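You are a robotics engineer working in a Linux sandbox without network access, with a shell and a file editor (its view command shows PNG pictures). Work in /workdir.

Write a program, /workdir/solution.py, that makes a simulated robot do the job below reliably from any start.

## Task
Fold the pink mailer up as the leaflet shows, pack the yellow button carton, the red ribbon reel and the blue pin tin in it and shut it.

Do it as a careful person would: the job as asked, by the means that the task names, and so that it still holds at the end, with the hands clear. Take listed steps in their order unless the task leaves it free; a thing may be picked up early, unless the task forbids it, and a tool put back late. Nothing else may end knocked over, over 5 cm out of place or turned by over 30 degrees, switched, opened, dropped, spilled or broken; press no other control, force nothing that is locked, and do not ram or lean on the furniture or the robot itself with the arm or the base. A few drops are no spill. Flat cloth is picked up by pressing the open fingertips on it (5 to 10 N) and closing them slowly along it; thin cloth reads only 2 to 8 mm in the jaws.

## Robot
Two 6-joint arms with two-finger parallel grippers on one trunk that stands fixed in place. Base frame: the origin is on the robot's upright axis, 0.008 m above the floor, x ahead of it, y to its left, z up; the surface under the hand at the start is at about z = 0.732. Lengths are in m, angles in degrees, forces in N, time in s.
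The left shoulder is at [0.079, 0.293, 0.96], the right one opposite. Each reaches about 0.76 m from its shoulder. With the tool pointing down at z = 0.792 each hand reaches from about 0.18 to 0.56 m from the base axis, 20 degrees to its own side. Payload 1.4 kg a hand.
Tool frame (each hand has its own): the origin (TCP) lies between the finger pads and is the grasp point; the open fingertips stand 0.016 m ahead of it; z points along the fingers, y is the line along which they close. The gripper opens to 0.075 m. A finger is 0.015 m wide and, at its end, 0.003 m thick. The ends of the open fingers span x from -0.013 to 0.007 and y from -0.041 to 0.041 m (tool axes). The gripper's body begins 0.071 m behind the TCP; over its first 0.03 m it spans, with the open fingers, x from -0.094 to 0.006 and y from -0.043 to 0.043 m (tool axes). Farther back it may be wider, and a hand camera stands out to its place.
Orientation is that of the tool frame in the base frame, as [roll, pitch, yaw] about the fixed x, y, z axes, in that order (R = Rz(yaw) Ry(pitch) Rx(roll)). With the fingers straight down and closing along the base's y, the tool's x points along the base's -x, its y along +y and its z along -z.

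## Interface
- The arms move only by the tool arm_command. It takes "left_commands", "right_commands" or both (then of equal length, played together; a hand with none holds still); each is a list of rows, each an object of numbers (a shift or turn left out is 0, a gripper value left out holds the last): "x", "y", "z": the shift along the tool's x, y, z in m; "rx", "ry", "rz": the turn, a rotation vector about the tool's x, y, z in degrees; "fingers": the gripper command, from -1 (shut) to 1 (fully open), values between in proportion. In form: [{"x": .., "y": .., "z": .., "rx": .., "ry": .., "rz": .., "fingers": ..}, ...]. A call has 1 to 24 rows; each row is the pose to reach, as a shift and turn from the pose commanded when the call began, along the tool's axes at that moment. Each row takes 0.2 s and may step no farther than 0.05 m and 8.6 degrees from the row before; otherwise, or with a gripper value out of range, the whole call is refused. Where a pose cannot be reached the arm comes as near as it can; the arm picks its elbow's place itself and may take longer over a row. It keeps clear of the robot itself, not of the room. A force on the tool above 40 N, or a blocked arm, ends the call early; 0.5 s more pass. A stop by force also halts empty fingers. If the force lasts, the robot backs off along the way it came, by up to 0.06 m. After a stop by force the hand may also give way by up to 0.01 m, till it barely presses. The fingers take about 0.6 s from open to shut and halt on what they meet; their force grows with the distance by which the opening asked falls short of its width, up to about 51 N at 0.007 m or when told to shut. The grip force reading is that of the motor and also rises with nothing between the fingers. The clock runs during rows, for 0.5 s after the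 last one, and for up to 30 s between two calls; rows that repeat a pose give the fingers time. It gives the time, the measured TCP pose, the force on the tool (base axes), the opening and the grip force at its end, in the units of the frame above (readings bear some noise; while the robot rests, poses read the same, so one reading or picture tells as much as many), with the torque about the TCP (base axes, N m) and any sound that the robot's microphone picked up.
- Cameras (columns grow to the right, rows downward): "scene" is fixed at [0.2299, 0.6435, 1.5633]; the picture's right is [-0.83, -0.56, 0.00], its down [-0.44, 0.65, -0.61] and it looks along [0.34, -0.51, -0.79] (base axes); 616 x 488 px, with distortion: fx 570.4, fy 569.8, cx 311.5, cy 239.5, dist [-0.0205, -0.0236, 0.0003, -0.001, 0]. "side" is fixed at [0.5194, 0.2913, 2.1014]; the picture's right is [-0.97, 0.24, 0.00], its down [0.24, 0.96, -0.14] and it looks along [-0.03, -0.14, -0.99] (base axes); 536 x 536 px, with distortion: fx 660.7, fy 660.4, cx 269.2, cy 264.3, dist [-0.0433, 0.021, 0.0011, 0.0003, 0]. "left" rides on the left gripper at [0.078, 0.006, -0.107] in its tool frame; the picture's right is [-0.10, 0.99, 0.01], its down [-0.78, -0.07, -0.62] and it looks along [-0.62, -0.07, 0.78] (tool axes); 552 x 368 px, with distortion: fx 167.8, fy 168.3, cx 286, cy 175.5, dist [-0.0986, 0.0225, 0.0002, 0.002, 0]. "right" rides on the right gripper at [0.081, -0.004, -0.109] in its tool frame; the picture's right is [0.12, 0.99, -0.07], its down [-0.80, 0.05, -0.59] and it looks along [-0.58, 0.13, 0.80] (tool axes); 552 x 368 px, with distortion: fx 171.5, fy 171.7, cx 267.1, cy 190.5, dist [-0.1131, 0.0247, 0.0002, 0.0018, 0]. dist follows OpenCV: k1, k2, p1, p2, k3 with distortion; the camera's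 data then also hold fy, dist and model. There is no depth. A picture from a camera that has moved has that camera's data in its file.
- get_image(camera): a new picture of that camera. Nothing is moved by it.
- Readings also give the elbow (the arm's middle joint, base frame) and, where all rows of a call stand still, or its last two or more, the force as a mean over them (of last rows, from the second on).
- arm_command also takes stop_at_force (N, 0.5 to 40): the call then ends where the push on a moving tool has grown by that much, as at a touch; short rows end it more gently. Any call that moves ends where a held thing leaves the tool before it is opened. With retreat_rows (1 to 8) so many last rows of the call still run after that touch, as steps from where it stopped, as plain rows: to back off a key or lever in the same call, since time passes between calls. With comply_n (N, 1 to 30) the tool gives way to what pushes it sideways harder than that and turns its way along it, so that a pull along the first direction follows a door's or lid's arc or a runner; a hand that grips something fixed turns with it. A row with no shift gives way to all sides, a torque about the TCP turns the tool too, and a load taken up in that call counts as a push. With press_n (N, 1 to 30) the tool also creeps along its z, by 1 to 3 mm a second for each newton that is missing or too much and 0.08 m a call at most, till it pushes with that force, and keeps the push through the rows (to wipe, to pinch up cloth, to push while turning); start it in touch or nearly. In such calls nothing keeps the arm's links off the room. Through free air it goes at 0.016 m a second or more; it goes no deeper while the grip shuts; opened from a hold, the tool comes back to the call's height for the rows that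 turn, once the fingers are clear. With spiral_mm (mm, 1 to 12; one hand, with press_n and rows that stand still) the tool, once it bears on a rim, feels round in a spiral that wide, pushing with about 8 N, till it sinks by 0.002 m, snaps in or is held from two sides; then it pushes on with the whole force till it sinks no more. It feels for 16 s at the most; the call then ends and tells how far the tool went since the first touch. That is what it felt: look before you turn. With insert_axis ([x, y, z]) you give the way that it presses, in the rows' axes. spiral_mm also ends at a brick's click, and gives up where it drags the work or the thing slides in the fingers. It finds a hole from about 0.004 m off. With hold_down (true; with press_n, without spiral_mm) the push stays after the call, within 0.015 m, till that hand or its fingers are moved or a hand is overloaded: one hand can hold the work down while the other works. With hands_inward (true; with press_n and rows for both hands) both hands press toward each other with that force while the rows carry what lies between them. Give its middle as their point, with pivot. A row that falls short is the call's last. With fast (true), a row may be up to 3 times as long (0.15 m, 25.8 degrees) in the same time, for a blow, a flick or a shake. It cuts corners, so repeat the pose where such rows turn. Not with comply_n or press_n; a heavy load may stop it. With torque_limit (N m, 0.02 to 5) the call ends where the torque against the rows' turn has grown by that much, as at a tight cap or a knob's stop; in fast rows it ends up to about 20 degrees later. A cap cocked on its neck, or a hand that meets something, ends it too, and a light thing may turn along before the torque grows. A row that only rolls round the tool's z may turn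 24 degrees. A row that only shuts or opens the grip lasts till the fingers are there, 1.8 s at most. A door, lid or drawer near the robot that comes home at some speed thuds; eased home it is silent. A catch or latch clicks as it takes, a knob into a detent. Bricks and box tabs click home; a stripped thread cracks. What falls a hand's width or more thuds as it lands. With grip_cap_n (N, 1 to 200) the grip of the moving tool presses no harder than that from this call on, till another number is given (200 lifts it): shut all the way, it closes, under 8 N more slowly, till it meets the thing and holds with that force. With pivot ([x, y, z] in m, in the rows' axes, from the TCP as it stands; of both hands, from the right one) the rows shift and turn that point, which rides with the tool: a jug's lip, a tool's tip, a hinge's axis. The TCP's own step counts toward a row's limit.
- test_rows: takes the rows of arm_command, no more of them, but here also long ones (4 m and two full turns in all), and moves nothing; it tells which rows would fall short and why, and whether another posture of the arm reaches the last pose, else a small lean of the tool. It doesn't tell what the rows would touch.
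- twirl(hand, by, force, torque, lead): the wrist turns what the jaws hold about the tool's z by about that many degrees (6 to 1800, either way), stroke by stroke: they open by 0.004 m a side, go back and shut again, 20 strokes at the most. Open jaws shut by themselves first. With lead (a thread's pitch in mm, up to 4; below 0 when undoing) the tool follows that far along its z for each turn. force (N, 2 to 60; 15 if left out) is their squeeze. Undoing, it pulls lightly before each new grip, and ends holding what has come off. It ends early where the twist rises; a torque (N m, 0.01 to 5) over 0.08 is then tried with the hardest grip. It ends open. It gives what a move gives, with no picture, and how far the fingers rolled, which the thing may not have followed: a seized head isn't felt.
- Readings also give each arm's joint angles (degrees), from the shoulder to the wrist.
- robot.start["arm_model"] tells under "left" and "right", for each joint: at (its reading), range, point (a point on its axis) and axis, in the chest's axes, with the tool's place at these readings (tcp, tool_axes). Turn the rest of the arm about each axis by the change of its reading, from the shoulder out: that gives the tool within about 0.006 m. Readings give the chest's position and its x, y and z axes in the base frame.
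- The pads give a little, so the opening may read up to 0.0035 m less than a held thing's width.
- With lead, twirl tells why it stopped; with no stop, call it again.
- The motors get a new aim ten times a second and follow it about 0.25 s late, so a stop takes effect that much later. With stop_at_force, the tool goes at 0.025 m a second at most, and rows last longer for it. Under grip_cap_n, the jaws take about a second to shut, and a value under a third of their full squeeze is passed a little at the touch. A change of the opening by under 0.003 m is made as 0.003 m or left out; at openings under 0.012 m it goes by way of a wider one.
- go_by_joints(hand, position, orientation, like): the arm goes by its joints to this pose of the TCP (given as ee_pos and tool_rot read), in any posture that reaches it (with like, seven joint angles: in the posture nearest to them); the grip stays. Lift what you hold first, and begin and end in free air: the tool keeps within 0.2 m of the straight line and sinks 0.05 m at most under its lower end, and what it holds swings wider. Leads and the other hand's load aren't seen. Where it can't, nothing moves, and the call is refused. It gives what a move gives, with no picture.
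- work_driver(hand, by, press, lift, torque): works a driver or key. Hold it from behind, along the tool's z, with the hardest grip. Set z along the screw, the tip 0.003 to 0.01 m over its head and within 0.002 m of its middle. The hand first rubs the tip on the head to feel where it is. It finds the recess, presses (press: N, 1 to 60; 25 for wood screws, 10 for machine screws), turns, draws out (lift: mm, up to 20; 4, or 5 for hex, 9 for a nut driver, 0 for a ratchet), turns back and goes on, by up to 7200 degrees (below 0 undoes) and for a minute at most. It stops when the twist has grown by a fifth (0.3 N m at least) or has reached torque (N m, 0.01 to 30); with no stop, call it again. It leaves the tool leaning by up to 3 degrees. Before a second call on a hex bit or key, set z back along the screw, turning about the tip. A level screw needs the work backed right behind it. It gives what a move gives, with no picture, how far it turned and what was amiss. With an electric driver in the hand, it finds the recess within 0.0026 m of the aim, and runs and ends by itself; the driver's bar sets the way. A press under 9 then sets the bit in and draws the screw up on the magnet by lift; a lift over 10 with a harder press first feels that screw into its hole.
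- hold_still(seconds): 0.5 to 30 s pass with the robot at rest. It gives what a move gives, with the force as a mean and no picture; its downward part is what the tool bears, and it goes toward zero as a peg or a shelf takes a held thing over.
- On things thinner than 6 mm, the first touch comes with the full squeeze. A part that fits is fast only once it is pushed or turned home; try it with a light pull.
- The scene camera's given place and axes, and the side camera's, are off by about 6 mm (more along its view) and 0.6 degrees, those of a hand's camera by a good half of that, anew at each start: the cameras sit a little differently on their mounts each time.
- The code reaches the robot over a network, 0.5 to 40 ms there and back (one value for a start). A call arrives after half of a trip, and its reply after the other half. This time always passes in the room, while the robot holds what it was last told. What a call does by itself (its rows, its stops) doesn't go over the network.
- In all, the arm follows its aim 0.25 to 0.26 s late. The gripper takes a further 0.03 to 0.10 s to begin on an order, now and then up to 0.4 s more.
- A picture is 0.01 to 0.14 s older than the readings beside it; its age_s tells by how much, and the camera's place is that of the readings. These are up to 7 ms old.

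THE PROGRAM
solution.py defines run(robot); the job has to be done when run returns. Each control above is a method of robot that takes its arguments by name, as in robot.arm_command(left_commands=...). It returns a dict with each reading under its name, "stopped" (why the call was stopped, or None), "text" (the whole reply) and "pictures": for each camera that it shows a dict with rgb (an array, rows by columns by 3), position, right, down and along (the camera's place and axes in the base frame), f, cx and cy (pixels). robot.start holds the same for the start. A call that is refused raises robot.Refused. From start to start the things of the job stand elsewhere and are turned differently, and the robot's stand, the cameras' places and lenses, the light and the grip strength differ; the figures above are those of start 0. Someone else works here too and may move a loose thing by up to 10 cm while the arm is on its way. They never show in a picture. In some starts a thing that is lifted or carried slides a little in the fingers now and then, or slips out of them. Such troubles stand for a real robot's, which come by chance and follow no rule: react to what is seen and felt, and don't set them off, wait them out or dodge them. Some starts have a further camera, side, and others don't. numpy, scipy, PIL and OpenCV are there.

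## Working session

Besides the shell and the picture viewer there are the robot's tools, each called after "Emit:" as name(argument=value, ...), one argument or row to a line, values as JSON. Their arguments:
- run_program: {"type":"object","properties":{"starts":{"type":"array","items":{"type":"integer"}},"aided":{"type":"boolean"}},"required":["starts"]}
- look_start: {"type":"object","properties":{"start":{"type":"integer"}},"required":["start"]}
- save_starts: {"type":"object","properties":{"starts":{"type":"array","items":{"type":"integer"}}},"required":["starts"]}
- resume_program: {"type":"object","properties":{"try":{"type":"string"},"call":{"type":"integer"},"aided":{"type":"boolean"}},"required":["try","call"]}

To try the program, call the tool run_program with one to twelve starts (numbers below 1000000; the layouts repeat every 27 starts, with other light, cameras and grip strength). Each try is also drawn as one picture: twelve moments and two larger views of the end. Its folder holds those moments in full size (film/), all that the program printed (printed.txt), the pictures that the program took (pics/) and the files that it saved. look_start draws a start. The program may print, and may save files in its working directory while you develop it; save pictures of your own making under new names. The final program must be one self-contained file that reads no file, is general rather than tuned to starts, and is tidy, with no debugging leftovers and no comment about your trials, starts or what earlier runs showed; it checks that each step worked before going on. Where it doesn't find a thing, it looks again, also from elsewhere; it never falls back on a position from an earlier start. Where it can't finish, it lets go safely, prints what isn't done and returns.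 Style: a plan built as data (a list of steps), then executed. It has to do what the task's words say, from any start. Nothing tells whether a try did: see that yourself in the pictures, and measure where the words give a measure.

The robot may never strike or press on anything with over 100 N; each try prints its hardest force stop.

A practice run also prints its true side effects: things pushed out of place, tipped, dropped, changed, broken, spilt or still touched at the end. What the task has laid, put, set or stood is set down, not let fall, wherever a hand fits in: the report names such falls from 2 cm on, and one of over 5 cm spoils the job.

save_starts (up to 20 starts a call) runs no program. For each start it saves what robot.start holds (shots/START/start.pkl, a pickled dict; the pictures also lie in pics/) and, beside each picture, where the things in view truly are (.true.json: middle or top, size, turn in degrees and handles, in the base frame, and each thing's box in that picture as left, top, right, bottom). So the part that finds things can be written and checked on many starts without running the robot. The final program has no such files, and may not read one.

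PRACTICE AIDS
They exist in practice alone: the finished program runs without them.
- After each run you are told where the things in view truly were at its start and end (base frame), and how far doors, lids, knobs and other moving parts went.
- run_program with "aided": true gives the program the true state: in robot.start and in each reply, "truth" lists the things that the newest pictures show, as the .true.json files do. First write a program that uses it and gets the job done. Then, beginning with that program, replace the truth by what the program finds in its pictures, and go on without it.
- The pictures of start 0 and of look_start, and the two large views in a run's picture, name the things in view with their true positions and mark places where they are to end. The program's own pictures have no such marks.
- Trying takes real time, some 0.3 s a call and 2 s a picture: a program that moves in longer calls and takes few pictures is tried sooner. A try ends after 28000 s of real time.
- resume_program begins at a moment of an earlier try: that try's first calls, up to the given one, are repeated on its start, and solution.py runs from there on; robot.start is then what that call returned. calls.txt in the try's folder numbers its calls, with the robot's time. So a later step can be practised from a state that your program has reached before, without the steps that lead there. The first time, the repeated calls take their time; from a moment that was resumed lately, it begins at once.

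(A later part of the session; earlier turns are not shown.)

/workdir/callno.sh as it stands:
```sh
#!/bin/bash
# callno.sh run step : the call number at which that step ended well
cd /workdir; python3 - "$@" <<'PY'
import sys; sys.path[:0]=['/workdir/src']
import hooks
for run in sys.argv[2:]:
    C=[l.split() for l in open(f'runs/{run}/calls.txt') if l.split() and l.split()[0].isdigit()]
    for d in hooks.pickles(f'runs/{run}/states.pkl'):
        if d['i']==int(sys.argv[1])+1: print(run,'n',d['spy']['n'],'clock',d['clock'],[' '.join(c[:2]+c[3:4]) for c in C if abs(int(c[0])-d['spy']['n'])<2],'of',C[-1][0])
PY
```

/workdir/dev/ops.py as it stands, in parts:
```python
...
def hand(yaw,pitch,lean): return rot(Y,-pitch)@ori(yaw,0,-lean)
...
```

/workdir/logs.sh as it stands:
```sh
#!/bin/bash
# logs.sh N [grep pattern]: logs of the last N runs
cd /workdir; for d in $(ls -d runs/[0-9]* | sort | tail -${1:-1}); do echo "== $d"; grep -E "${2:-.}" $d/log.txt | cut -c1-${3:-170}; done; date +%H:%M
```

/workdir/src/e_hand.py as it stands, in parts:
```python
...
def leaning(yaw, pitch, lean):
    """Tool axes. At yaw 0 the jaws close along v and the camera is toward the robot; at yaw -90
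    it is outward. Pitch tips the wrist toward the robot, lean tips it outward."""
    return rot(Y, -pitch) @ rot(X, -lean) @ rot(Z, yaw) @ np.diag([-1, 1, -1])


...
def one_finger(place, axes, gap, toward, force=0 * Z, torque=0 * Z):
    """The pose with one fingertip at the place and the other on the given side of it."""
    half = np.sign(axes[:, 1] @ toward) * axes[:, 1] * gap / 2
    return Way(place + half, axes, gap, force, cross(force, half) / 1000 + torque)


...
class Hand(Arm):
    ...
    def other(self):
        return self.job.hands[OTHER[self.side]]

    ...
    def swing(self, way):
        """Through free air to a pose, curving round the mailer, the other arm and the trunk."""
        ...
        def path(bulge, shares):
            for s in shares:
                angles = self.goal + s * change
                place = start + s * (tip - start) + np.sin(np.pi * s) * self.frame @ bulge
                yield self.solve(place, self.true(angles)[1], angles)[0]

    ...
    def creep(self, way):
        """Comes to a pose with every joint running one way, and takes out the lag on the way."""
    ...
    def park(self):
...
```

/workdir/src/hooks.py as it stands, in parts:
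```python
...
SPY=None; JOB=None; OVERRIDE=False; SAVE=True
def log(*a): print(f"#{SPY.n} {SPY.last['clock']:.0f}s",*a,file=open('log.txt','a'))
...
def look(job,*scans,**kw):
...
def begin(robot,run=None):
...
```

View /workdir/runs/094_start3/film.png

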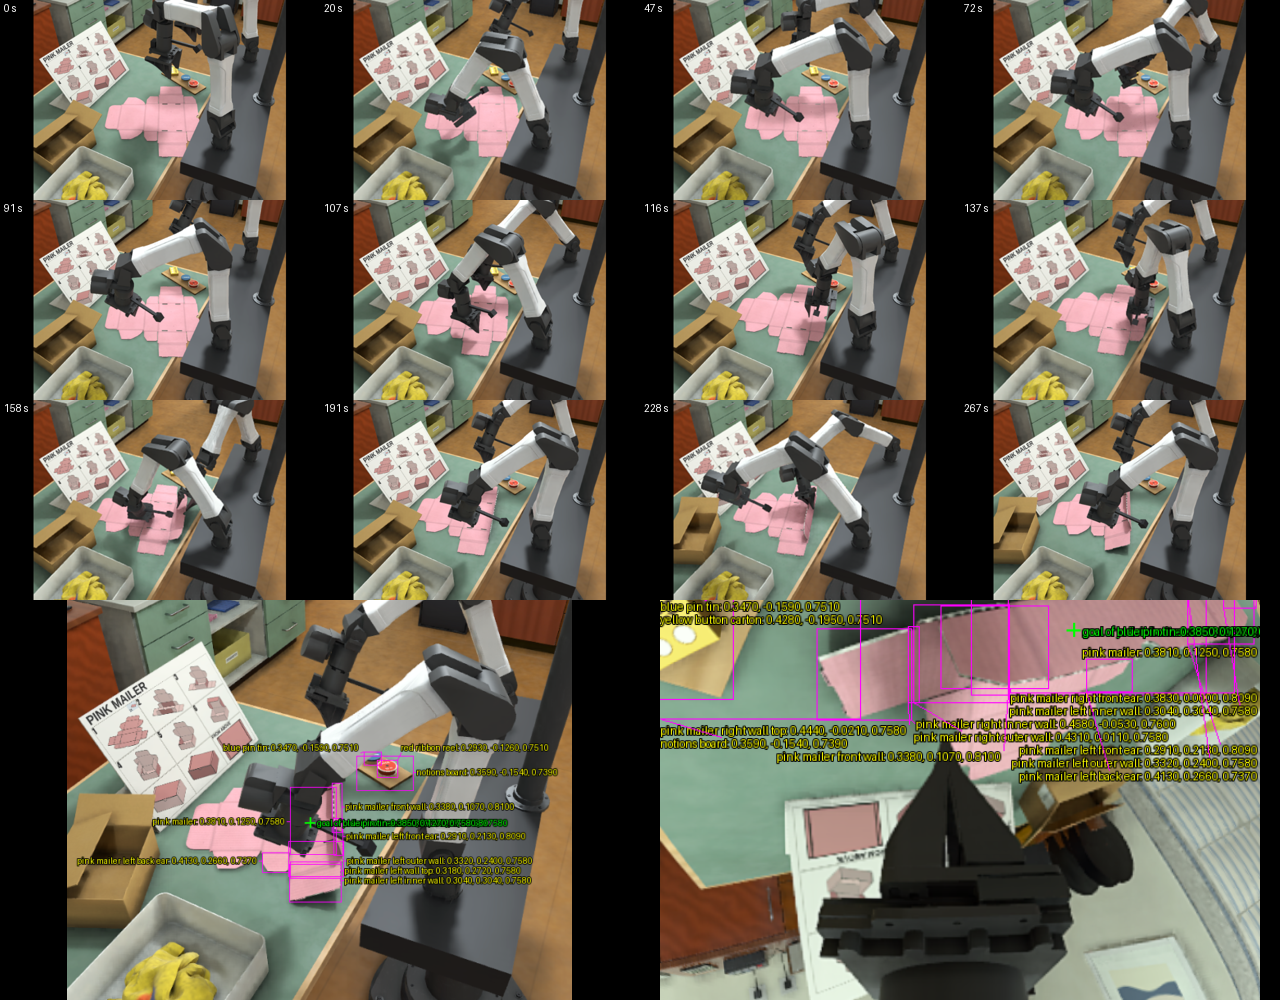

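```bash
cd /workdir && grep -E "lift_front" runs/094_start3/moves.txt | cut -c1-100 | sed -n '4,8p;12,17p'; ./callno.sh 1 092_start24 092_start12; tail -1 runs/088_start7/calls.txt
cat > solution.py <<'EOF'
import sys; sys.path[:0]=['/workdir/src']
import hooks
from hooks import *
def probe(hand,t0,v,inset,wide,lean,top=8,tw=-.45,grip=15,push=24):
    def at(height, tilt, gap=wide, push=0, twist=0):
        return one_finger(np.array([59-inset, v, height]), rot(-Y, tilt) @ leaning(-90, 0, lean), gap, X, -push * Z, -twist * Y)
    hand.job.look(); hand.go(at(22, t0)); hand.creep(at(1, t0)); hand.running = 0 * hand.running
    hand.go(*(at(0, t0, wide, push * s, tw * s) for s in (.2, .55, 1)), keep=True)
    hand.go(at(0, t0, 59+inset, push, tw).but(gap=52), keep=True, grip=grip); r=[f'{hand.width:.0f}']; A=hooks.SPY.ang
    for t in range(8,top+1,10):
        hand.go(at(1+t/25, t, 59+inset-t/15, push-t/8, .3).but(gap=52), keep=True, speed=200, spin=50); r.append(f"{A['back']:.0f}/{A.get('left back ear',0):.0f}/g{hand.width:.0f}")
    hand.go(at(0, top*.5, 64, 10).but(gap=52), at(0, top*.5, wide, 3), at(45, 0), speed=60)
    log('P',t0,v,inset,wide,lean,'|',*r,'| rest %.1f'%A['back'])
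    return A['back']
def run(robot):
    if robot.start['clock']>300: return
    job,i=begin(robot,'092'); hooks.SAVE=False; h=job.hands['left']; job.poses.pop('side',0); job.poses.pop('scene')
    h.park(); h.other.park(); h.swing(Way((90,100,45),leaning(-90,0,0),75))
    for a in [(-4.5,100,6,70,-5),(-4.5,107,6,75,0),(-4.5,112,6,75,0),(-4.5,107,9,75,0),(-6,107,6,75,0),(-4.5,107,6,75,8),(-4.5,103,6,75,8),(-3,107,6,75,0),(-4.5,107,3,75,0),(-4.5,112,9,75,0)]:
        probe(h,*a)
    for a in [(-4.5,112,7,75,0),(-4.5,107,7,75,0),(-4.5,104,7,73,5)]:
        if probe(h,*a,48)>10: break
EOF
```

```text
#123 lift_front:53 l -89,49,2 e0,-1,4 f1,-0,-5 g75 c0,-1,0,-1 
#124 lift_front:55 l -94,54,-3 e-5,4,0 f-1,0,-26 g74 c0,-1,0,-1 
#125 lift_front:56 l -95,52,-3 e-10,2,-0 f-0,0,-26 g64 c-1,-0,0,0 
#126 lift_front:57 l -81,51,16 e-4,1,-6 f-1,0,-15 g54 c-1,-0,0,0 front=4
#127 lift_front:61 l -91,49,61 e-1,-1,1 f-0,-1,-1 g74 c0,-1,0,-1 
#139 lift_front:53 l -89,50,2 e1,-0,4 f-0,-1,-5 g74 c0,-1,0,-1 
#140 lift_front:55 l -94,53,-3 e-5,3,0 f-1,1,-26 g74 c0,-1,0,-1 
#141 lift_front:56 l -95,51,-3 e-10,1,-1 f-0,0,-26 g61 c-2,-0,0,0 
#142 lift_front:57 l -83,51,18 e-6,1,-4 f-0,1,-16 g59 c-2,-0,0,0 front=46
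#144 lift_front:61 l -93,50,61 e-3,-0,1 f1,0,-1 g75 c-1,-1,0,0 front=22
092_start24 n 99 clock 106.6 ['98 106.8 get_image', '99 106.8 get_image', '100 108.3 arm_command'] of 282
092_start12 n 99 clock 102.8 ['98 102.9 get_image', '99 103.0 get_image', '100 104.4 arm_command'] of 270
466 582.1 s get_image
```

Emit:
resume_program(
  try="092_start24",
  call=99,
  aided=true,
)

```text
start 24: the program ran to its end; ended at 257 s after 132 calls; force stops 0; side effects: none; picture: runs/095_start24/film.png
truly, at the start (base frame, m): pink mailer middle [0.472, 0.167, 0.739], turned -91.0 degrees; yellow button carton middle [0.399, -0.132, 0.754], turned -5.0 degrees; pink mailer inside top [0.476, 0.167, 0.74], turned -91.0 degrees; red ribbon reel middle [0.473, -0.148, 0.755], turned -149.0 degrees; blue pin tin middle [0.557, -0.185, 0.755], turned 105.0 degrees; pink mailer front wall middle [0.382, 0.169, 0.739], turned to 0.0 degrees (shut 90.0, open 0.0); pink mailer left front ear middle [0.385, 0.285, 0.739], turned to -0.0 degrees (shut 90.0, open 0.0); pink mailer right front ear middle [0.38, 0.053, 0.739], turned to -0.0 degrees (shut 90.0, open 0.0); pink mailer left outer wall middle [0.475, 0.292, 0.739], turned to -0.0 degrees (shut 90.0, open 0.0); pink mailer right outer wall middle [0.469, 0.042, 0.739], turned to -0.0 degrees (shut 90.0, open 0.0); pink mailer left wall top middle [0.476, 0.327, 0.739], turned to 0.0 degrees (shut 90.0, open 0.0); pink mailer right wall top middle [0.468, 0.007, 0.739], turned to 0.0 degrees (shut 90.0, open 0.0); pink mailer back wall middle [0.563, 0.165, 0.739], turned to -0.0 degrees (shut 90.0, open 0.0); pink mailer left inner wall middle [0.476, 0.361, 0.739], turned to 0.0 degrees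 (shut 90.0, open 0.0); pink mailer right inner wall middle [0.468, -0.027, 0.739], turned to 0.0 degrees (shut 90.0, open 0.0); pink mailer left back ear middle [0.564, 0.281, 0.739], turned to 0.0 degrees (shut 90.0, open 0.0)
truly, at the end (base frame, m): pink mailer middle [0.39, 0.125, 0.739], turned -70.0 degrees; yellow button carton middle [0.398, -0.134, 0.754], turned -4.0 degrees; pink mailer inside top [0.393, 0.126, 0.74], turned -70.0 degrees; red ribbon reel middle [0.472, -0.148, 0.755], turned -149.0 degrees; blue pin tin middle [0.558, -0.185, 0.755], turned 105.0 degrees; pink mailer left back ear middle [0.435, 0.264, 0.739], turned to 0.0 degrees (shut 90.0, open 0.0); pink mailer left lid wing middle [0.524, 0.284, 0.739], turned to 0.0 degrees (shut 90.0, open 0.0); pink mailer back wall middle [0.475, 0.155, 0.739], turned to -0.0 degrees (shut 90.0, open 0.0); pink mailer lid middle [0.559, 0.185, 0.739], turned to -0.0 degrees (shut 90.0, open 0.0); pink mailer left outer wall middle [0.348, 0.242, 0.739], turned to -0.0 degrees (shut 90.0, open 0.0); pink mailer left wall top middle [0.336, 0.275, 0.739], turned to 0.2 degrees (shut 90.0, open 0.0); pink mailer right inner wall middle [0.455, -0.058, 0.739], turned to -0.0 degrees (shut 90.0, open 0.0); pink mailer right wall top middle [0.443, -0.026, 0.739], turned to 0.1 degrees (shut 90.0, open 0.0); pink mailer right outer wall middle [0.432, 0.007, 0.739], turned to -0.0 degrees (shut 90.0, open 0.0); pink mailer left inner wall middle [0.324, 0.308, 0.739], turned to -0.0 degrees (shut 90.0, open 0.0); notions board middle [0.474, -0.16, 0.742], turned 83.0 degrees
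truly, parts that move: pink mailer front wall turns from 90 (shut) to 0 (open) degrees: 0 at the start, 0 to 0 on the way, 0 at the end; pink mailer left front ear turns from 90 (shut) to 0 (open) degrees: -0 at the start, -0 to 0.1 on the way, 0 at the end; pink mailer right front ear turns from 90 (shut) to 0 (open) degrees: -0 at the start, -0 to -0 on the way, 0 at the end; pink mailer left outer wall turns from 90 (shut) to 0 (open) degrees: -0 at the start, -0 to 0.1 on the way, -0 at the end; pink mailer right outer wall turns from 90 (shut) to 0 (open) degrees: -0 at the start, -0 to -0 on the way, -0 at the end; pink mailer left wall top turns from 90 (shut) to 0 (open) degrees: 0 at the start, 0 to 0.2 on the way, 0.2 at the end; pink mailer right wall top turns from 90 (shut) to 0 (open) degrees: 0 at the start, 0 to 0.1 on the way, 0.1 at the end; pink mailer back wall turns from 90 (shut) to 0 (open) degrees: -0 at the start, -0 to 11.3 on the way, -0 at the end
```

```bash
cd /workdir && ./logs.sh 1 ' P |CRASH|EXTRA|Trouble'
```

```text
== runs/095_start24
#111 123s P -4.5 100 6 70 -5 | 54 0/-0/g52 | rest 0.0
#120 134s P -4.5 107 6 75 0 | 57 0/-0/g51 | rest 0.0
#129 144s P -4.5 112 6 75 0 | 56 0/-0/g52 | rest 0.2
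#138 154s P -4.5 107 9 75 0 | 58 11/-1/g55 | rest 0.1
#147 164s P -6 107 6 75 0 | 54 0/-0/g51 | rest 0.0
#156 174s P -4.5 107 6 75 8 | 60 0/-0/g52 | rest -0.0
#165 184s P -4.5 103 6 75 8 | 52 0/-0/g52 | rest -0.0
#174 194s P -3 107 6 75 0 | 60 10/8/g58 | rest -0.0
#183 204s P -4.5 107 3 75 0 | 54 0/-0/g51 | rest 0.0
#192 214s P -4.5 112 9 75 0 | 62 9/9/g56 | rest 0.2
#205 228s P -4.5 112 7 75 0 | 60 0/-0/g52 0/-0/g52 0/-0/g52 0/0/g52 0/0/g51 | rest -0.0
#218 243s P -4.5 107 7 75 0 | 63 0/0/g54 0/0/g51 0/0/g50 0/0/g50 0/0/g50 | rest -0.0
#231 257s P -4.5 104 7 73 5 | 52 0/-0/g52 0/-0/g52 0/-0/g52 0/-0/g52 0/-0/g52 | rest -0.0
17:03
```

```bash
cd /workdir && ls && wc -l src/*.py && cat src/a_geometry.py src/b_arm.py
```

```text
callno.sh
dev
last.sh
logs.sh
pics
runs
shots
show.sh
solution.py
src
start0
tmp
   62 src/a_geometry.py
  142 src/b_arm.py
  113 src/c_mailer.py
  215 src/d_vision.py
  200 src/e_hand.py
   86 src/f_job.py
  159 src/g_survey.py
  241 src/h_walls.py
  101 src/hooks.py
  197 src/i_packing.py
  114 src/j_lid.py
   87 src/z_plan.py
 1717 total
"""Folds the pink mailer, packs the carton, the reel and the tin in it and shuts it.

Lengths are in millimetres and angles in degrees. Hand poses are written in the mailer's own
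frame: u toward the lid, v to the left, w up, from the middle of its base. They are given for
the left hand and mirrored for the right one.
"""
from contextlib import suppress
from dataclasses import dataclass, field, replace
from itertools import product

import cv2
import numpy as np
from numpy import interp
from numpy.linalg import norm
from scipy.spatial.transform import Rotation

X, Y, Z = np.eye(3)
HANDS = ('left', 'right')
OTHER = {'left': 'right', 'right': 'left'}


class Trouble(Exception):
    """A step did not go as it should."""


# ---------------------------------------------------------------- geometry

def unit(v):
    return v / (norm(v, axis=-1, keepdims=True) + 1e-12)


def dot(a, b):
    return (a * b).sum(-1)


def cross(a, b):
    return a[..., [1, 2, 0]] * b[..., [2, 0, 1]] - a[..., [2, 0, 1]] * b[..., [1, 2, 0]]


def rotation(vector):
    return cv2.Rodrigues(np.radians(np.asarray(vector, float)))[0]


def rot(axis, angle):
    return rotation(axis * angle)


def turn(matrix):
    """The rotation vector of a matrix."""
    sine = (matrix - matrix.T)[[2, 0, 1], [1, 2, 0]] / 2
    return unit(sine) * np.degrees(np.arctan2(norm(sine), (np.trace(matrix) - 1) / 2))


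def jacobian(function, x, step=1e-3):
    y = function(x)
    return y, np.stack([(function(x + step * e) - y) / step for e in np.eye(len(x))], -1)


def pose_of(picture):
    """A camera's axes and place as its own data give them."""
    left, _, right = np.linalg.svd(np.stack([picture[k] for k in ('right', 'down', 'along')], 1))
    return left @ right, 1000 * np.array(picture['position'])
from a_geometry import *


# ---------------------------------------------------------------- one arm

JOINTS = [0, 1, 3, 4, 5, 6]                            # the readings of the six joints that move
TIP = 16                                               # from the TCP to the fingertips
STIFFNESS = np.radians([80, 80, 80, 10, 10, 10])       # N m for each degree that a joint lags
FRICTION = np.array([.48, .48, .5, 1.05, 1.05, .78])   # lag of a joint that bears nothing
BINDING = np.array([0, .135, .13, .22, .1, 0])         # more lag, for each N m that it bears
DROOP = np.array([0, .033, .027, .06, .2, 0])          # sag, for each N m that it bears
MASSES = np.array([1.3, .9, .46, .36, .6])
MIDDLE = np.array([380, 100, 820])

# How an arm differs from its readings: name -> (the likeliest values, their spread).
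ERRORS = {
    'zeros': ([0] * 6, [1, 1, 1, 3, 3, 3]),
    'play': ([-.2, -.06, -.05, -.08, -.16, -.05], [.05] * 6),
    'shift': ([0] * 3, [20] * 3),
    'tilt': ([0, -.7, 0], [.5, .5, 1.5]),
    'links': ([0] * 7, [6, 2, 2, 2, 2, 2, 2]),
    'warp': ([0] * 9, [.01] * 9),
    'camera turn': ([0] * 3, [.4] * 3),
    'camera shift': ([0] * 3, [3, 3, 4])}


def tool_pose(reply, side):
    roll, pitch, yaw = reply[f'{side}_tool_rot']
    return 1000 * np.array(reply[f'{side}_ee_pos']), rot(Z, yaw) @ rot(Y, pitch) @ rot(X, roll)


class Arm:
    """Where the fingertips and the hand's camera are for given joint angles, and the reverse."""

    def __init__(self, start, side):
        model = {key: np.array(value) for key, value in start['arm_model'][side].items()}
        chest, centre = np.array(start['chest axes']), np.array(start['chest position'])
        self.home, self.limits = model['at'][JOINTS], model['range'][JOINTS].T
        self.pivots = 1000 * (model['point'][JOINTS] @ chest + centre)
        self.spindles = unit(model['axis'][JOINTS] @ chest)
        self.skews = cross(np.eye(3), self.spindles[:, None])
        place, self.home_axes = tool_pose(start, side)
        self.home_tip = 1000 * (model['tcp'] @ chest + centre) + TIP * self.home_axes[:, 2]
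        axes, eye = pose_of(start['pictures'][side])
        self.mount = self.home_axes.T @ axes, (eye - place) @ self.home_axes - TIP * Z
        self.errors = {name: np.array(likely, float) for name, (likely, _) in ERRORS.items()}

    def chain(self, angles):
        """Fingertips, tool axes, and the joints' pivots and spindles, as the robot reckons them."""
        swing = np.radians(angles - self.home)[:, None, None]
        turns = np.eye(3) + np.sin(swing) * self.skews + (1 - np.cos(swing)) * self.skews @ self.skews
        axes, shift, pivots, spindles = np.eye(3), 0, np.empty((6, 3)), np.empty((6, 3))
        for i in range(6):
            pivots[i], spindles[i] = axes @ self.pivots[i] + shift, axes @ self.spindles[i]
            axes = axes @ turns[i]
            shift = pivots[i] - axes @ self.pivots[i]
        return axes @ self.home_tip + shift, axes @ self.home_axes, pivots, spindles

    def true(self, angles):
        """The same, with the fingertips and the tool axes where they truly are."""
        errors = self.errors
        tip, axes, pivots, spindles = self.chain(angles + errors['zeros'])
        links = np.vstack([unit(np.diff(pivots, axis=0)), spindles[[1, 4]]])
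        tip, tilt = tip - MIDDLE, rotation(errors['tilt'])
        tip = tip + errors['links'] @ links + tip @ errors['warp'].reshape(3, 3)
        return tilt @ tip + MIDDLE + errors['shift'], tilt @ axes, pivots + errors['shift'], spindles

    def camera(self, angles):
        tip, axes, _, _ = self.true(angles)
        return (axes @ rotation(self.errors['camera turn']) @ self.mount[0],
                tip + axes @ (self.mount[1] + self.errors['camera shift']))

    def calibrate(self, sights):
        """Fits the errors to sights of (readings, way of running, camera axes and place, weights)."""
        likely, spread = (np.concatenate(part) for part in zip(*ERRORS.values()))
        ends = np.cumsum([len(values) for values in self.errors.values()])

        def misses(x):
            self.errors = dict(zip(ERRORS, np.split(likely + spread * x, ends)))
            result = [x]
            for readings, running, axes, eye, weights in sights:
                own_axes, own_eye = self.camera(readings + self.errors['play'] * running)
                result.append(weights @ np.r_[turn(own_axes @ axes.T), own_eye - eye])
            return np.concatenate(result)

        x = (np.concatenate(list(self.errors.values())) - likely) / spread
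        trust = 1
        for _ in range(3):
            miss, slope = jacobian(misses, x)
            x = x - np.linalg.solve(slope.T * trust @ slope, slope.T * trust @ miss)
            left = (misses(x)[len(x):].reshape(-1, 6) ** 2).mean(1)
            trust = np.r_[np.ones(len(x)), np.repeat(1 / (1 + left / 6), 6)]
        return np.sqrt(np.median(left))

    def solve(self, tip, axes, angles):
        """Joint angles for a pose, and the miss. At a joint's limit the hand's lean gives way."""
        low, high = self.limits[0] + (6, 6, 25, 6, 6, 6), self.limits[1] - 6
        angles = np.clip(angles, low, high)
        for _ in range(50):
            own_tip, own_axes, pivots, spindles = self.true(angles)
            miss = np.r_[tip - own_tip, 20 * np.radians(turn(axes @ own_axes.T))]
            slope = np.hstack([cross(spindles, own_tip - pivots), 20 * spindles])
            for _ in range(3):
                damping = (1 + .1 * miss @ miss) * np.eye(6)
                step = np.degrees(np.linalg.solve(slope @ slope.T + damping, slope @ miss))
                stuck = (angles <= low) & (step < 0) | (angles >= high) & (step > 0)
                if not stuck.any():
                    break
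                slope[stuck] = 0
            angles = np.clip(angles + step * 25 / max(abs(step).max(), 25), low, high)
            if abs(step).max() < .05:
                break
        return angles, norm(miss)

    def lead(self, angles, running):
        """How far the joints must be sent past their aim to make up for friction and weight."""
        _, axes, pivots, spindles = self.chain(angles)
        centres = np.vstack([(pivots[1:5] + pivots[2:]) / 2, pivots[5] + 40 * axes[:, 2]])
        levers = dot(cross(Z, centres - pivots[:, None]), spindles[:, None])
        borne = np.triu(levers, -1) @ MASSES * 9.81e-3
        return running * (FRICTION + BINDING * abs(borne) - self.errors['play']) - DROOP * borne

    def rods(self, angles, gap):
        """The arm's shape, a rod to a row: start, end, radius. The first two are the camera."""
        tip, axes, pivots, spindles = self.true(angles)
        hand = [((0, 0, -138), (85, 0, -138), 6), ((88, 0, -135), (88, 0, -133), 22),
                ((-44, 0, -117), (-44, 0, -200), 31)]
        hand += [((x, -28, -104), (x, 28, -104), 20) for x in (-12, -44, -76)]
        hand += [((0, sign * (gap / 2 + 2), -3), (x, sign * (gap / 2 + y), -87), 3)
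                 for sign in (-1, 1) for x, y in ((3, 3), (0, 15), (-20, 12), (-40, 9), (-60, 6))]
        wrist, elbow = pivots[4], pivots[2]
        arm = [(wrist - 40 * spindles[4], wrist + 30 * spindles[4], 35),
               (pivots[3], wrist + 20 * spindles[4], 33), (elbow, pivots[3], 35), (pivots[1], elbow, 48)]
        return np.array([(*tip + axes @ a, *tip + axes @ b, radius) for a, b, radius in hand]
                        + [(*a, *b, radius) for a, b, radius in arm])


def clearance(rods, balls):
    """The least distance between rods and balls (rows of centre and radius)."""
    offsets, span = balls[:, None, :3] - rods[:, :3], rods[:, 3:6] - rods[:, :3]
    offsets -= np.clip(dot(offsets, span) / dot(span, span), 0, 1)[..., None] * span
    return (norm(offsets, axis=-1) - rods[:, 6] - balls[:, 3:]).min()
```

```bash
cd /workdir && cat src/c_mailer.py src/e_hand.py src/f_job.py
```

```text
from b_arm import *


# ---------------------------------------------------------------- the mailer

HALF_CARD = 1.5


def die_cut():
    """name -> (parent, point on the crease, crease axis, outline), all on the flat blank."""
    def both(half):
        return half + [(u, -v) for u, v in reversed(half)]

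    panels = {
        'base': (None, 0 * X, Z, both([(-59, 93.3), (59, 93.3)])),
        'front': ('base', -59 * X, Y,
                  both([(-59, 90), (-121.3, 90), (-121.3, 10.5), (-113.8, 7.5), (-110.6, 1)])),
        'back': ('base', 59 * X, -Y, both([(59, 90), (122.2, 90)])),
        'lid': ('back', 122.2 * X, -Y, both([(122.2, 82), (236.8, 82)])),
        'tuck': ('lid', 236.8 * X, -Y,
                 both([(236.8, 77), (273, 76.6), (282.5, 73.3), (289.8, 66.5), (293.2, 57)]))}
    for side, sign in zip(HANDS, (1, -1)):
        for name, parent, outline in (
                ('front ear', 'front', [(-62.5, 90), (-62.5, 139.5), (-66, 143), (-103.6, 143),
                                        (-117.7, 118), (-119.3, 90)]),
                ('back ear', 'back', [(62.5, 90), (62.5, 139.5), (66, 143), (104.5, 143),
                                      (118.5, 118), (120.3, 90)]),
                ('outer', 'base', [(-60.5, 93.3), (-60.5, 156.4), (60.5, 156.4), (60.5, 93.3)]),
                ('top', f'{side} outer', [(-56, 156.4), (-56, 163), (56, 163), (56, 156.4)]),
                ('inner', f'{side} top', [(-56, 163), (-53.4, 222.7), (53.4, 222.7), (56, 163)]),
                ('wing', 'lid', [(125, 82), (127, 92), (133.5, 103.3), (147, 118), (172.6, 134.6),
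                                 (211.6, 134.6), (229.8, 82)])):
            panels[f'{side} {name}'] = (parent, sign * outline[0][1] * Y, sign * X,
                                        [(u, sign * v) for u, v in outline])
    return panels


class Blank:
    """The panels' shapes: which panel lies where, points along their edges and inside them."""

    def __init__(self):
        panels = die_cut()
        self.names = list(panels)
        self.creases = [(self.names.index(parent), point, axis)
                        for parent, point, axis, _ in panels.values() if parent]
        self.carries = np.eye(len(panels), dtype=bool)
        for i, (parent, _, _) in enumerate(self.creases, 1):
            self.carries[:, i] |= self.carries[:, parent]
        self.chart = np.full((1280, 1280), 255, np.uint8)
        edges = []
        for i, (_, _, _, outline) in enumerate(panels.values()):
            cv2.fillPoly(self.chart, [np.int32(np.round(2 * np.array(outline))) + 640], i)
            corners = np.c_[outline, np.zeros(len(outline))]
            sides = np.roll(corners, -1, 0) - corners
            up = unit(cross(corners, sides).sum(0))
            for corner, side in zip(corners, sides):
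                count = int(norm(side) / 4)
                edges += [(i, corner + (k + .5) / count * side, cross(unit(side), up))
                          for k in range(count)]
        panel, point, normal = map(np.array, zip(*edges))
        plain = (abs(point[:, 1]) < 222) | (abs(abs(point[:, 0]) - 31) > 15)
        self.panel, self.point, self.normal = panel[plain], point[plain], normal[plain]
        self.cut = self.panel_at(self.point + 1.5 * self.normal) == 255
        grid = np.array(list(product(range(-110, 290, 20), range(-210, 220, 20), [0.])))
        self.inside = grid[self.panel_at(grid) < 255]

    def panel_at(self, points):
        cells = np.clip(2 * points[..., :2] + 640.5, 0, 1279).astype(int)
        return self.chart[cells[..., 1], cells[..., 0]]


BLANK = Blank()


@dataclass
class Mailer:
    """Where the mailer is, and how far each crease is folded."""
    origin: np.ndarray
    yaw: float
    folds: dict = field(default_factory=lambda: dict.fromkeys(BLANK.names[1:], 0.))

    def folded(self, folds):
        return replace(self, folds={**self.folds, **folds})

    def frames(self):
        """For each panel, the turn and the shift that take it from the flat blank to the room."""
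        turns, shifts = [rot(Z, self.yaw)], [self.origin]
        for (parent, point, axis), angle in zip(BLANK.creases, self.folds.values()):
            turns.append(turns[parent] @ rot(axis, angle))
            shifts.append(shifts[parent] + (turns[parent] - turns[-1]) @ point)
        return np.array(turns), np.array(shifts)

    def place(self, panels, points):
        turns, shifts = self.frames()
        return dot(turns[panels], points[:, None]) + shifts[panels]

    def holds(self, point):
        return (abs((point - self.origin) @ rot(Z, self.yaw)) < (59, 90, 63)).all()

    def balls(self):
        points = np.vstack([BLANK.inside, (BLANK.point - 2 * BLANK.normal)[BLANK.cut][::3]])
        panels = np.r_[BLANK.panel_at(BLANK.inside), BLANK.panel[BLANK.cut][::3]]
        return np.c_[self.place(panels, points), np.full(len(points), 2)]

    def first_hit(self, eye, points, limit=np.inf):
        """The panel seen from the eye toward each point (limit 1: before it); -1 where there is none."""
        turns, shifts = self.frames()
        start = (eye - shifts)[:, None] @ turns
        rays = (points - eye) @ turns
        reach = (HALF_CARD * np.sign(start[..., 2]) - start[..., 2]) / (rays[..., 2] + 1e-9)
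        hit = BLANK.panel_at(start + reach[..., None] * rays) == np.arange(len(turns))[:, None]
        hit &= (reach > 0) & (reach < limit)
        return np.where(hit.any(0), np.where(hit, reach, np.inf).argmin(0), -1)
from d_vision import *


# ---------------------------------------------------------------- moving a hand

ROW_TIME = .2
ROW_KEYS = ('x', 'y', 'z', 'rx', 'ry', 'rz', 'fingers')
TRUNK = np.array([(x, y, 832, 20) for x in (110, 150) for y in range(-400, 401, 25)])


def leaning(yaw, pitch, lean):
    """Tool axes. At yaw 0 the jaws close along v and the camera is toward the robot; at yaw -90
    it is outward. Pitch tips the wrist toward the robot, lean tips it outward."""
    return rot(Y, -pitch) @ rot(X, -lean) @ rot(Z, yaw) @ np.diag([-1, 1, -1])


@dataclass(eq=False)
class Way:
    """A pose of the fingertips, their gap, and the force (N) and torque (N m) to exert there."""
    place: tuple
    axes: np.ndarray
    gap: float = 0
    force: tuple = (0, 0, 0)
    torque: tuple = (0, 0, 0)

    def but(self, shift=0, **changes):
        return replace(self, place=np.add(self.place, shift), **changes)

    def back(self, distance):
        """Drawn back along the fingers, exerting nothing."""
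        return Way(self.place - distance * self.axes[:, 2], self.axes, self.gap)

    def turned(self, by, about):
        return replace(self, place=about + rotation(by) @ (self.place - about), axes=rotation(by) @ self.axes)


def one_finger(place, axes, gap, toward, force=0 * Z, torque=0 * Z):
    """The pose with one fingertip at the place and the other on the given side of it."""
    half = np.sign(axes[:, 1] @ toward) * axes[:, 1] * gap / 2
    return Way(place + half, axes, gap, force, cross(force, half) / 1000 + torque)


PARK = Way((0, 190, 130), leaning(0, 20, 20))


class Hand(Arm):
    """Drives a soft arm: the joints are sent past their aim by as much as they will lag."""

    def __init__(self, job, side):
        super().__init__(job.robot.start, side)
        self.job, self.side, self.sign = job, side, 1 if side == 'left' else -1
        self.mirror = np.diag([1, self.sign, 1])
        self.sent, self.in_step = tool_pose(job.robot.start, side), True
        self.goal, self.readings, self.gap, self.width = self.home, self.home, 75, 75
        self.running, self.load, self.bias = np.zeros((3, 6))
        self.holding = None

    @property
    def other(self):
        return self.job.hands[OTHER[self.side]]

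    @property
    def angles(self):
        return self.readings + self.errors['play'] * self.running

    @property
    def frame(self):
        return rot(Z, self.job.frame.yaw) @ self.mirror

    def in_room(self, way):
        return self.job.frame.origin + self.frame @ way.place, self.frame @ way.axes @ self.mirror

    def from_room(self, tip, axes, gap=0):
        return Way((tip - self.job.frame.origin) @ self.frame, self.frame.T @ axes @ self.mirror, gap)

    def here(self):
        return self.from_room(*self.true(self.goal)[:2], self.gap)

    def posture(self, way):
        """The joint angles that come nearest to a pose, and by how much they miss it."""
        tip, axes = self.in_room(way)
        starts = (np.r_[self.home[:5], roll] for roll in (0, -90, 90))
        return min((self.solve(tip, axes, start) for start in starts), key=lambda found: found[1])

    def rows(self, track):
        """The command for a track of (joint angles, gap, further angles that bear the load)."""
        start, start_axes = self.sent
        rows = []
        for (goal, self.gap, self.load), (coming, _, _) in zip(track, track[1:] + track[-1:]):
            self.running, self.goal = np.clip(self.running + (goal - self.goal) / .15, -1, 1), goal
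            haste = (coming - goal) * (0, 0, 0, .8, .6, .6)
            aim = goal + self.load + self.lead(goal, self.running) + haste
            tip, axes, _, _ = self.chain(np.clip(aim, *self.limits + [[.5], [-.5]]))
            self.sent = tip - TIP * axes[:, 2], axes
            row = np.r_[(self.sent[0] - start) @ start_axes / 1000, turn(start_axes.T @ axes),
                        np.clip(self.gap / 37.5 - 1, -1, 1)]
            rows.append(dict(zip(ROW_KEYS, row.tolist())))
        return rows

    def reach(self, tip, axes, angles):
        angles, miss = self.solve(tip, axes, angles)
        if miss > 10:
            raise Trouble(f'the {self.side} hand cannot reach that far')
        return angles

    def track(self, ways, speed=50, spin=35, keep=False):
        """Straight lines through the poses. keep: the bias that was learnt goes on."""
        self.bias = self.bias * keep
        (tip, axes, _, _), angles, gap, load = self.true(self.goal), self.goal, self.gap, self.load
        track = []
        for way in ways:
            end, end_axes = self.in_room(way)
            swing = turn(end_axes @ axes.T)
            time = max(norm(end - tip) / speed, norm(swing) / spin, abs(way.gap - gap) / 100)
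            shares = np.linspace(0, 1, int(time / ROW_TIME) + 2)[1:]
            path = [angles := self.reach(tip + s * (end - tip), rotation(s * swing) @ axes, angles)
                    for s in shares]
            _, _, pivots, spindles = self.true(angles)
            moments = cross(end - pivots, self.frame @ way.force) / 1000 + self.sign * self.frame @ way.torque
            end_load = dot(moments, spindles) / STIFFNESS + self.bias
            track += [(step, gap + s * (way.gap - gap), load + s * (end_load - load))
                      for step, s in zip(path, shares)]
            tip, axes, gap, load = end, end_axes, way.gap, end_load
        return track

    def go(self, *ways, grip=None, **how):
        self.job.play({self: self.track(ways, **how)}, grip)

    def swing(self, way):
        """Through free air to a pose, curving round the mailer, the other arm and the trunk."""
        (tip, axes), start = self.in_room(way), self.true(self.goal)[0]
        change = self.reach(tip, axes, self.posture(way)[0]) - self.goal
        rods = self.other.rods(self.other.angles, self.other.width)
        balls = np.vstack([TRUNK, self.job.mailer.balls()] + [
            np.c_[rods[:, :3] * s + rods[:, 3:6] * (1 - s), rods[:, 6]] for s in np.linspace(0, 1, 6)])

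        def path(bulge, shares):
            for s in shares:
                angles = self.goal + s * change
                place = start + s * (tip - start) + np.sin(np.pi * s) * self.frame @ bulge
                yield self.solve(place, self.true(angles)[1], angles)[0]

        def risk(bulge):
            return norm(bulge) + sum(max(0, 25 - clearance(self.rods(angles, way.gap), balls)) ** 2
                                     for angles in path(bulge, np.arange(.1, 1, .115)))

        bulge = 0 * Z if risk(0 * Z) < 50 else min(product((0, -50), (0, 60), (0, 60)), key=risk)
        count = max(*abs(change) / (6, 6, 6, 7, 7, 9), norm(tip - start) / 35) + norm(bulge) / 25 + 3
        shares = (1 - np.cos(np.linspace(0, np.pi, int(count))[1:])) / 2
        self.bias = 0 * self.bias
        self.job.play({self: [(angles, self.gap + s * (way.gap - self.gap), (1 - s) * self.load)
                              for angles, s in zip(path(bulge, shares), shares)]})

    def creep(self, way):
        """Comes to a pose with every joint running one way, and takes out the lag on the way."""
        end = self.reach(*self.in_room(way), self.goal)
        change, run_up = end - self.goal, np.array([.4, .4, .4, .8, .8, .8])
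        far = end - np.sign(change) * np.maximum(abs(change), 2.5 * run_up)
        near = end - np.sign(change) * np.maximum(.35 * abs(change), run_up)
        path = np.r_[np.linspace(self.goal, far, 3)[1:], np.linspace(far, near, 6)[1:]]
        self.job.play({self: [(angles, way.gap, 0 * end) for angles in path]})
        self.bias = np.clip(self.goal - self.angles, -2 * run_up, 2 * run_up)
        self.job.play({self: [(near + s * (end - near), way.gap, s * self.bias) for s in (.25, .5, .75, 1)]})

    def follow(self, ways, limit=12, within=5, grip=None):
        """Goes from pose to pose against a load, leaning in by as much as the fingertips lag."""
        for way in ways:
            for _ in range(4):
                self.go(way, speed=60, keep=True, grip=grip)
                lag, (tip, _, pivots, spindles) = self.goal - self.angles, self.true(self.angles)
                give = np.hstack([cross(spindles, tip - pivots), 50 * spindles]) / 1000 / STIFFNESS[:, None]
                if norm(np.linalg.lstsq(give, self.load + lag, rcond=.02)[0][:3]) > limit:
                    raise Trouble(f'the {self.side} hand is caught on something')
                self.bias = self.bias + .6 * lag
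                if norm(self.true(self.goal)[0] - tip) < within:
                    break
                self.running = np.clip(self.running + lag / .3, -1, 1)

    def press(self, way, force):
        self.go(way, *(way.but(force=-share * force * Z) for share in (.3, .65, 1)))
        self.running = 0 * self.running
        self.job.play({self: [(self.goal, self.gap, self.load)]})

    def park(self):
        if norm(self.here().place - PARK.place) > 15:
            self.swing(PARK)
        if not self.in_step:
            self.job.take(self.job.robot.go_by_joints(
                hand=self.side, position=(self.sent[0] / 1000).tolist(),
                orientation=Rotation.from_matrix(self.sent[1]).as_euler('xyz', degrees=True).tolist()))
            self.in_step = True

    def let_go(self):
        """Stops pushing, opens the jaws if they hold something, backs off and parks."""
        here = self.here()
        free = here.but(gap=min(self.width + 30, 75) if self.width > self.gap + 1 else self.gap)
        self.holding = None
        with suppress(Trouble):
            self.go(here, here, free, free.back(95), speed=100)
        self.park()
from e_hand import *


# ---------------------------------------------------------------- the robot and what it knows

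class Job:
    """Both hands, the cameras, and the mailer as it was last seen."""

    def __init__(self, robot):
        self.robot = robot
        self.hands = {side: Hand(self, side) for side in HANDS}
        self.poses = {name: pose_of(picture) for name, picture in robot.start['pictures'].items()}
        self.casts = dict.fromkeys(self.poses, 0)
        self.mailer = self.frame = self.table = None
        self.loose = set()      # the creases that are broken in and free to swing
        self.clicks = 0

    def take(self, reply):
        for side, hand in self.hands.items():
            hand.readings = np.array(reply[f'{side}_joint angles'])[JOINTS]
            hand.width = 1000 * reply[f'{side}_grip_width']
        self.clicks += str(reply.get('heard')).count('click')
        return reply

    def wait(self, seconds):
        self.take(self.robot.hold_still(seconds=seconds))

    def play(self, tracks, grip=None):
        """Runs the hands' tracks together."""
        count, done = max(map(len, tracks.values())), 0
        tracks = {hand: track + track[-1:] * (count - len(track)) for hand, track in tracks.items()}
        while done < count:
            rows = {f'{hand.side}_commands': hand.rows(track[done:done + 24]) for hand, track in tracks.items()}
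            reply = self.take(self.robot.arm_command(**rows, fast=True, **{'grip_cap_n': grip} if grip else {}))
            stopped = reply['stopped'] or next((key for key in reply if 'out of reach' in key), None)
            if not stopped:
                done += 24
                continue
            for side, hand in self.hands.items():
                hand.sent, hand.in_step = tool_pose(reply, side), False
                tracks.setdefault(hand, [(hand.goal, hand.gap, hand.load)] * count)
            if 'left the tool' not in stopped:
                for hand in tracks:
                    hand.goal, (hand.load, hand.bias) = hand.angles, np.zeros((2, 6))
                raise Trouble(stopped)
            done += int(stopped.split()[3]) - 1

    def view(self, name, slack=None):
        picture = self.robot.get_image(camera=name)['pictures'][name]
        rods = np.vstack([hand.rods(hand.angles, hand.width)[2 * (side == name):]
                          for side, hand in self.hands.items()])
        if name in self.hands:
            pose, usual = self.hands[name].camera(self.hands[name].angles), (.4, 1.2)
        else:
            pose, usual = self.poses[name], (.02, .3)
        return View(picture, pose, slack or usual, rods, self.casts[name])

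    def expect(self, folds):
        self.mailer = self.mailer.folded(folds)
        self.loose |= set(folds)

    def look(self, *scans):
        """Finds the mailer anew. Each scan names folds that are in doubt, with the angles to try."""
        views = [self.view(name) for name in self.poses]
        slack = np.r_[10, 10, 5, [4 * (name in self.loose) for name in self.mailer.folds]]

        def recognise(mailer):
            mailer, quality, _ = fit(mailer, views, slack, (16, 10, 6, 4, 2))
            for scan in scans:
                mailer, quality, _ = fit(scan_folds(mailer, views, scan), views, slack, (10, 6, 4, 2))
            return mailer, quality

        found = recognise(self.mailer)
        if found[1] < .6:
            found = max(found, recognise(scan_place(self.mailer, views, 120, 36)), key=lambda f: f[1])
        if found[1] < .35:
            raise Trouble('the mailer is not in sight')
        self.mailer = self.frame = found[0]
        return views

    def check(self, margin=12):
        """Looks once more just before a touch, in case the mailer has been moved."""
        before = self.frame
        self.look()
        if norm(self.frame.origin - before.origin) + 2 * abs(self.frame.yaw - before.yaw) > margin:
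            raise Trouble('the mailer has been moved')
```

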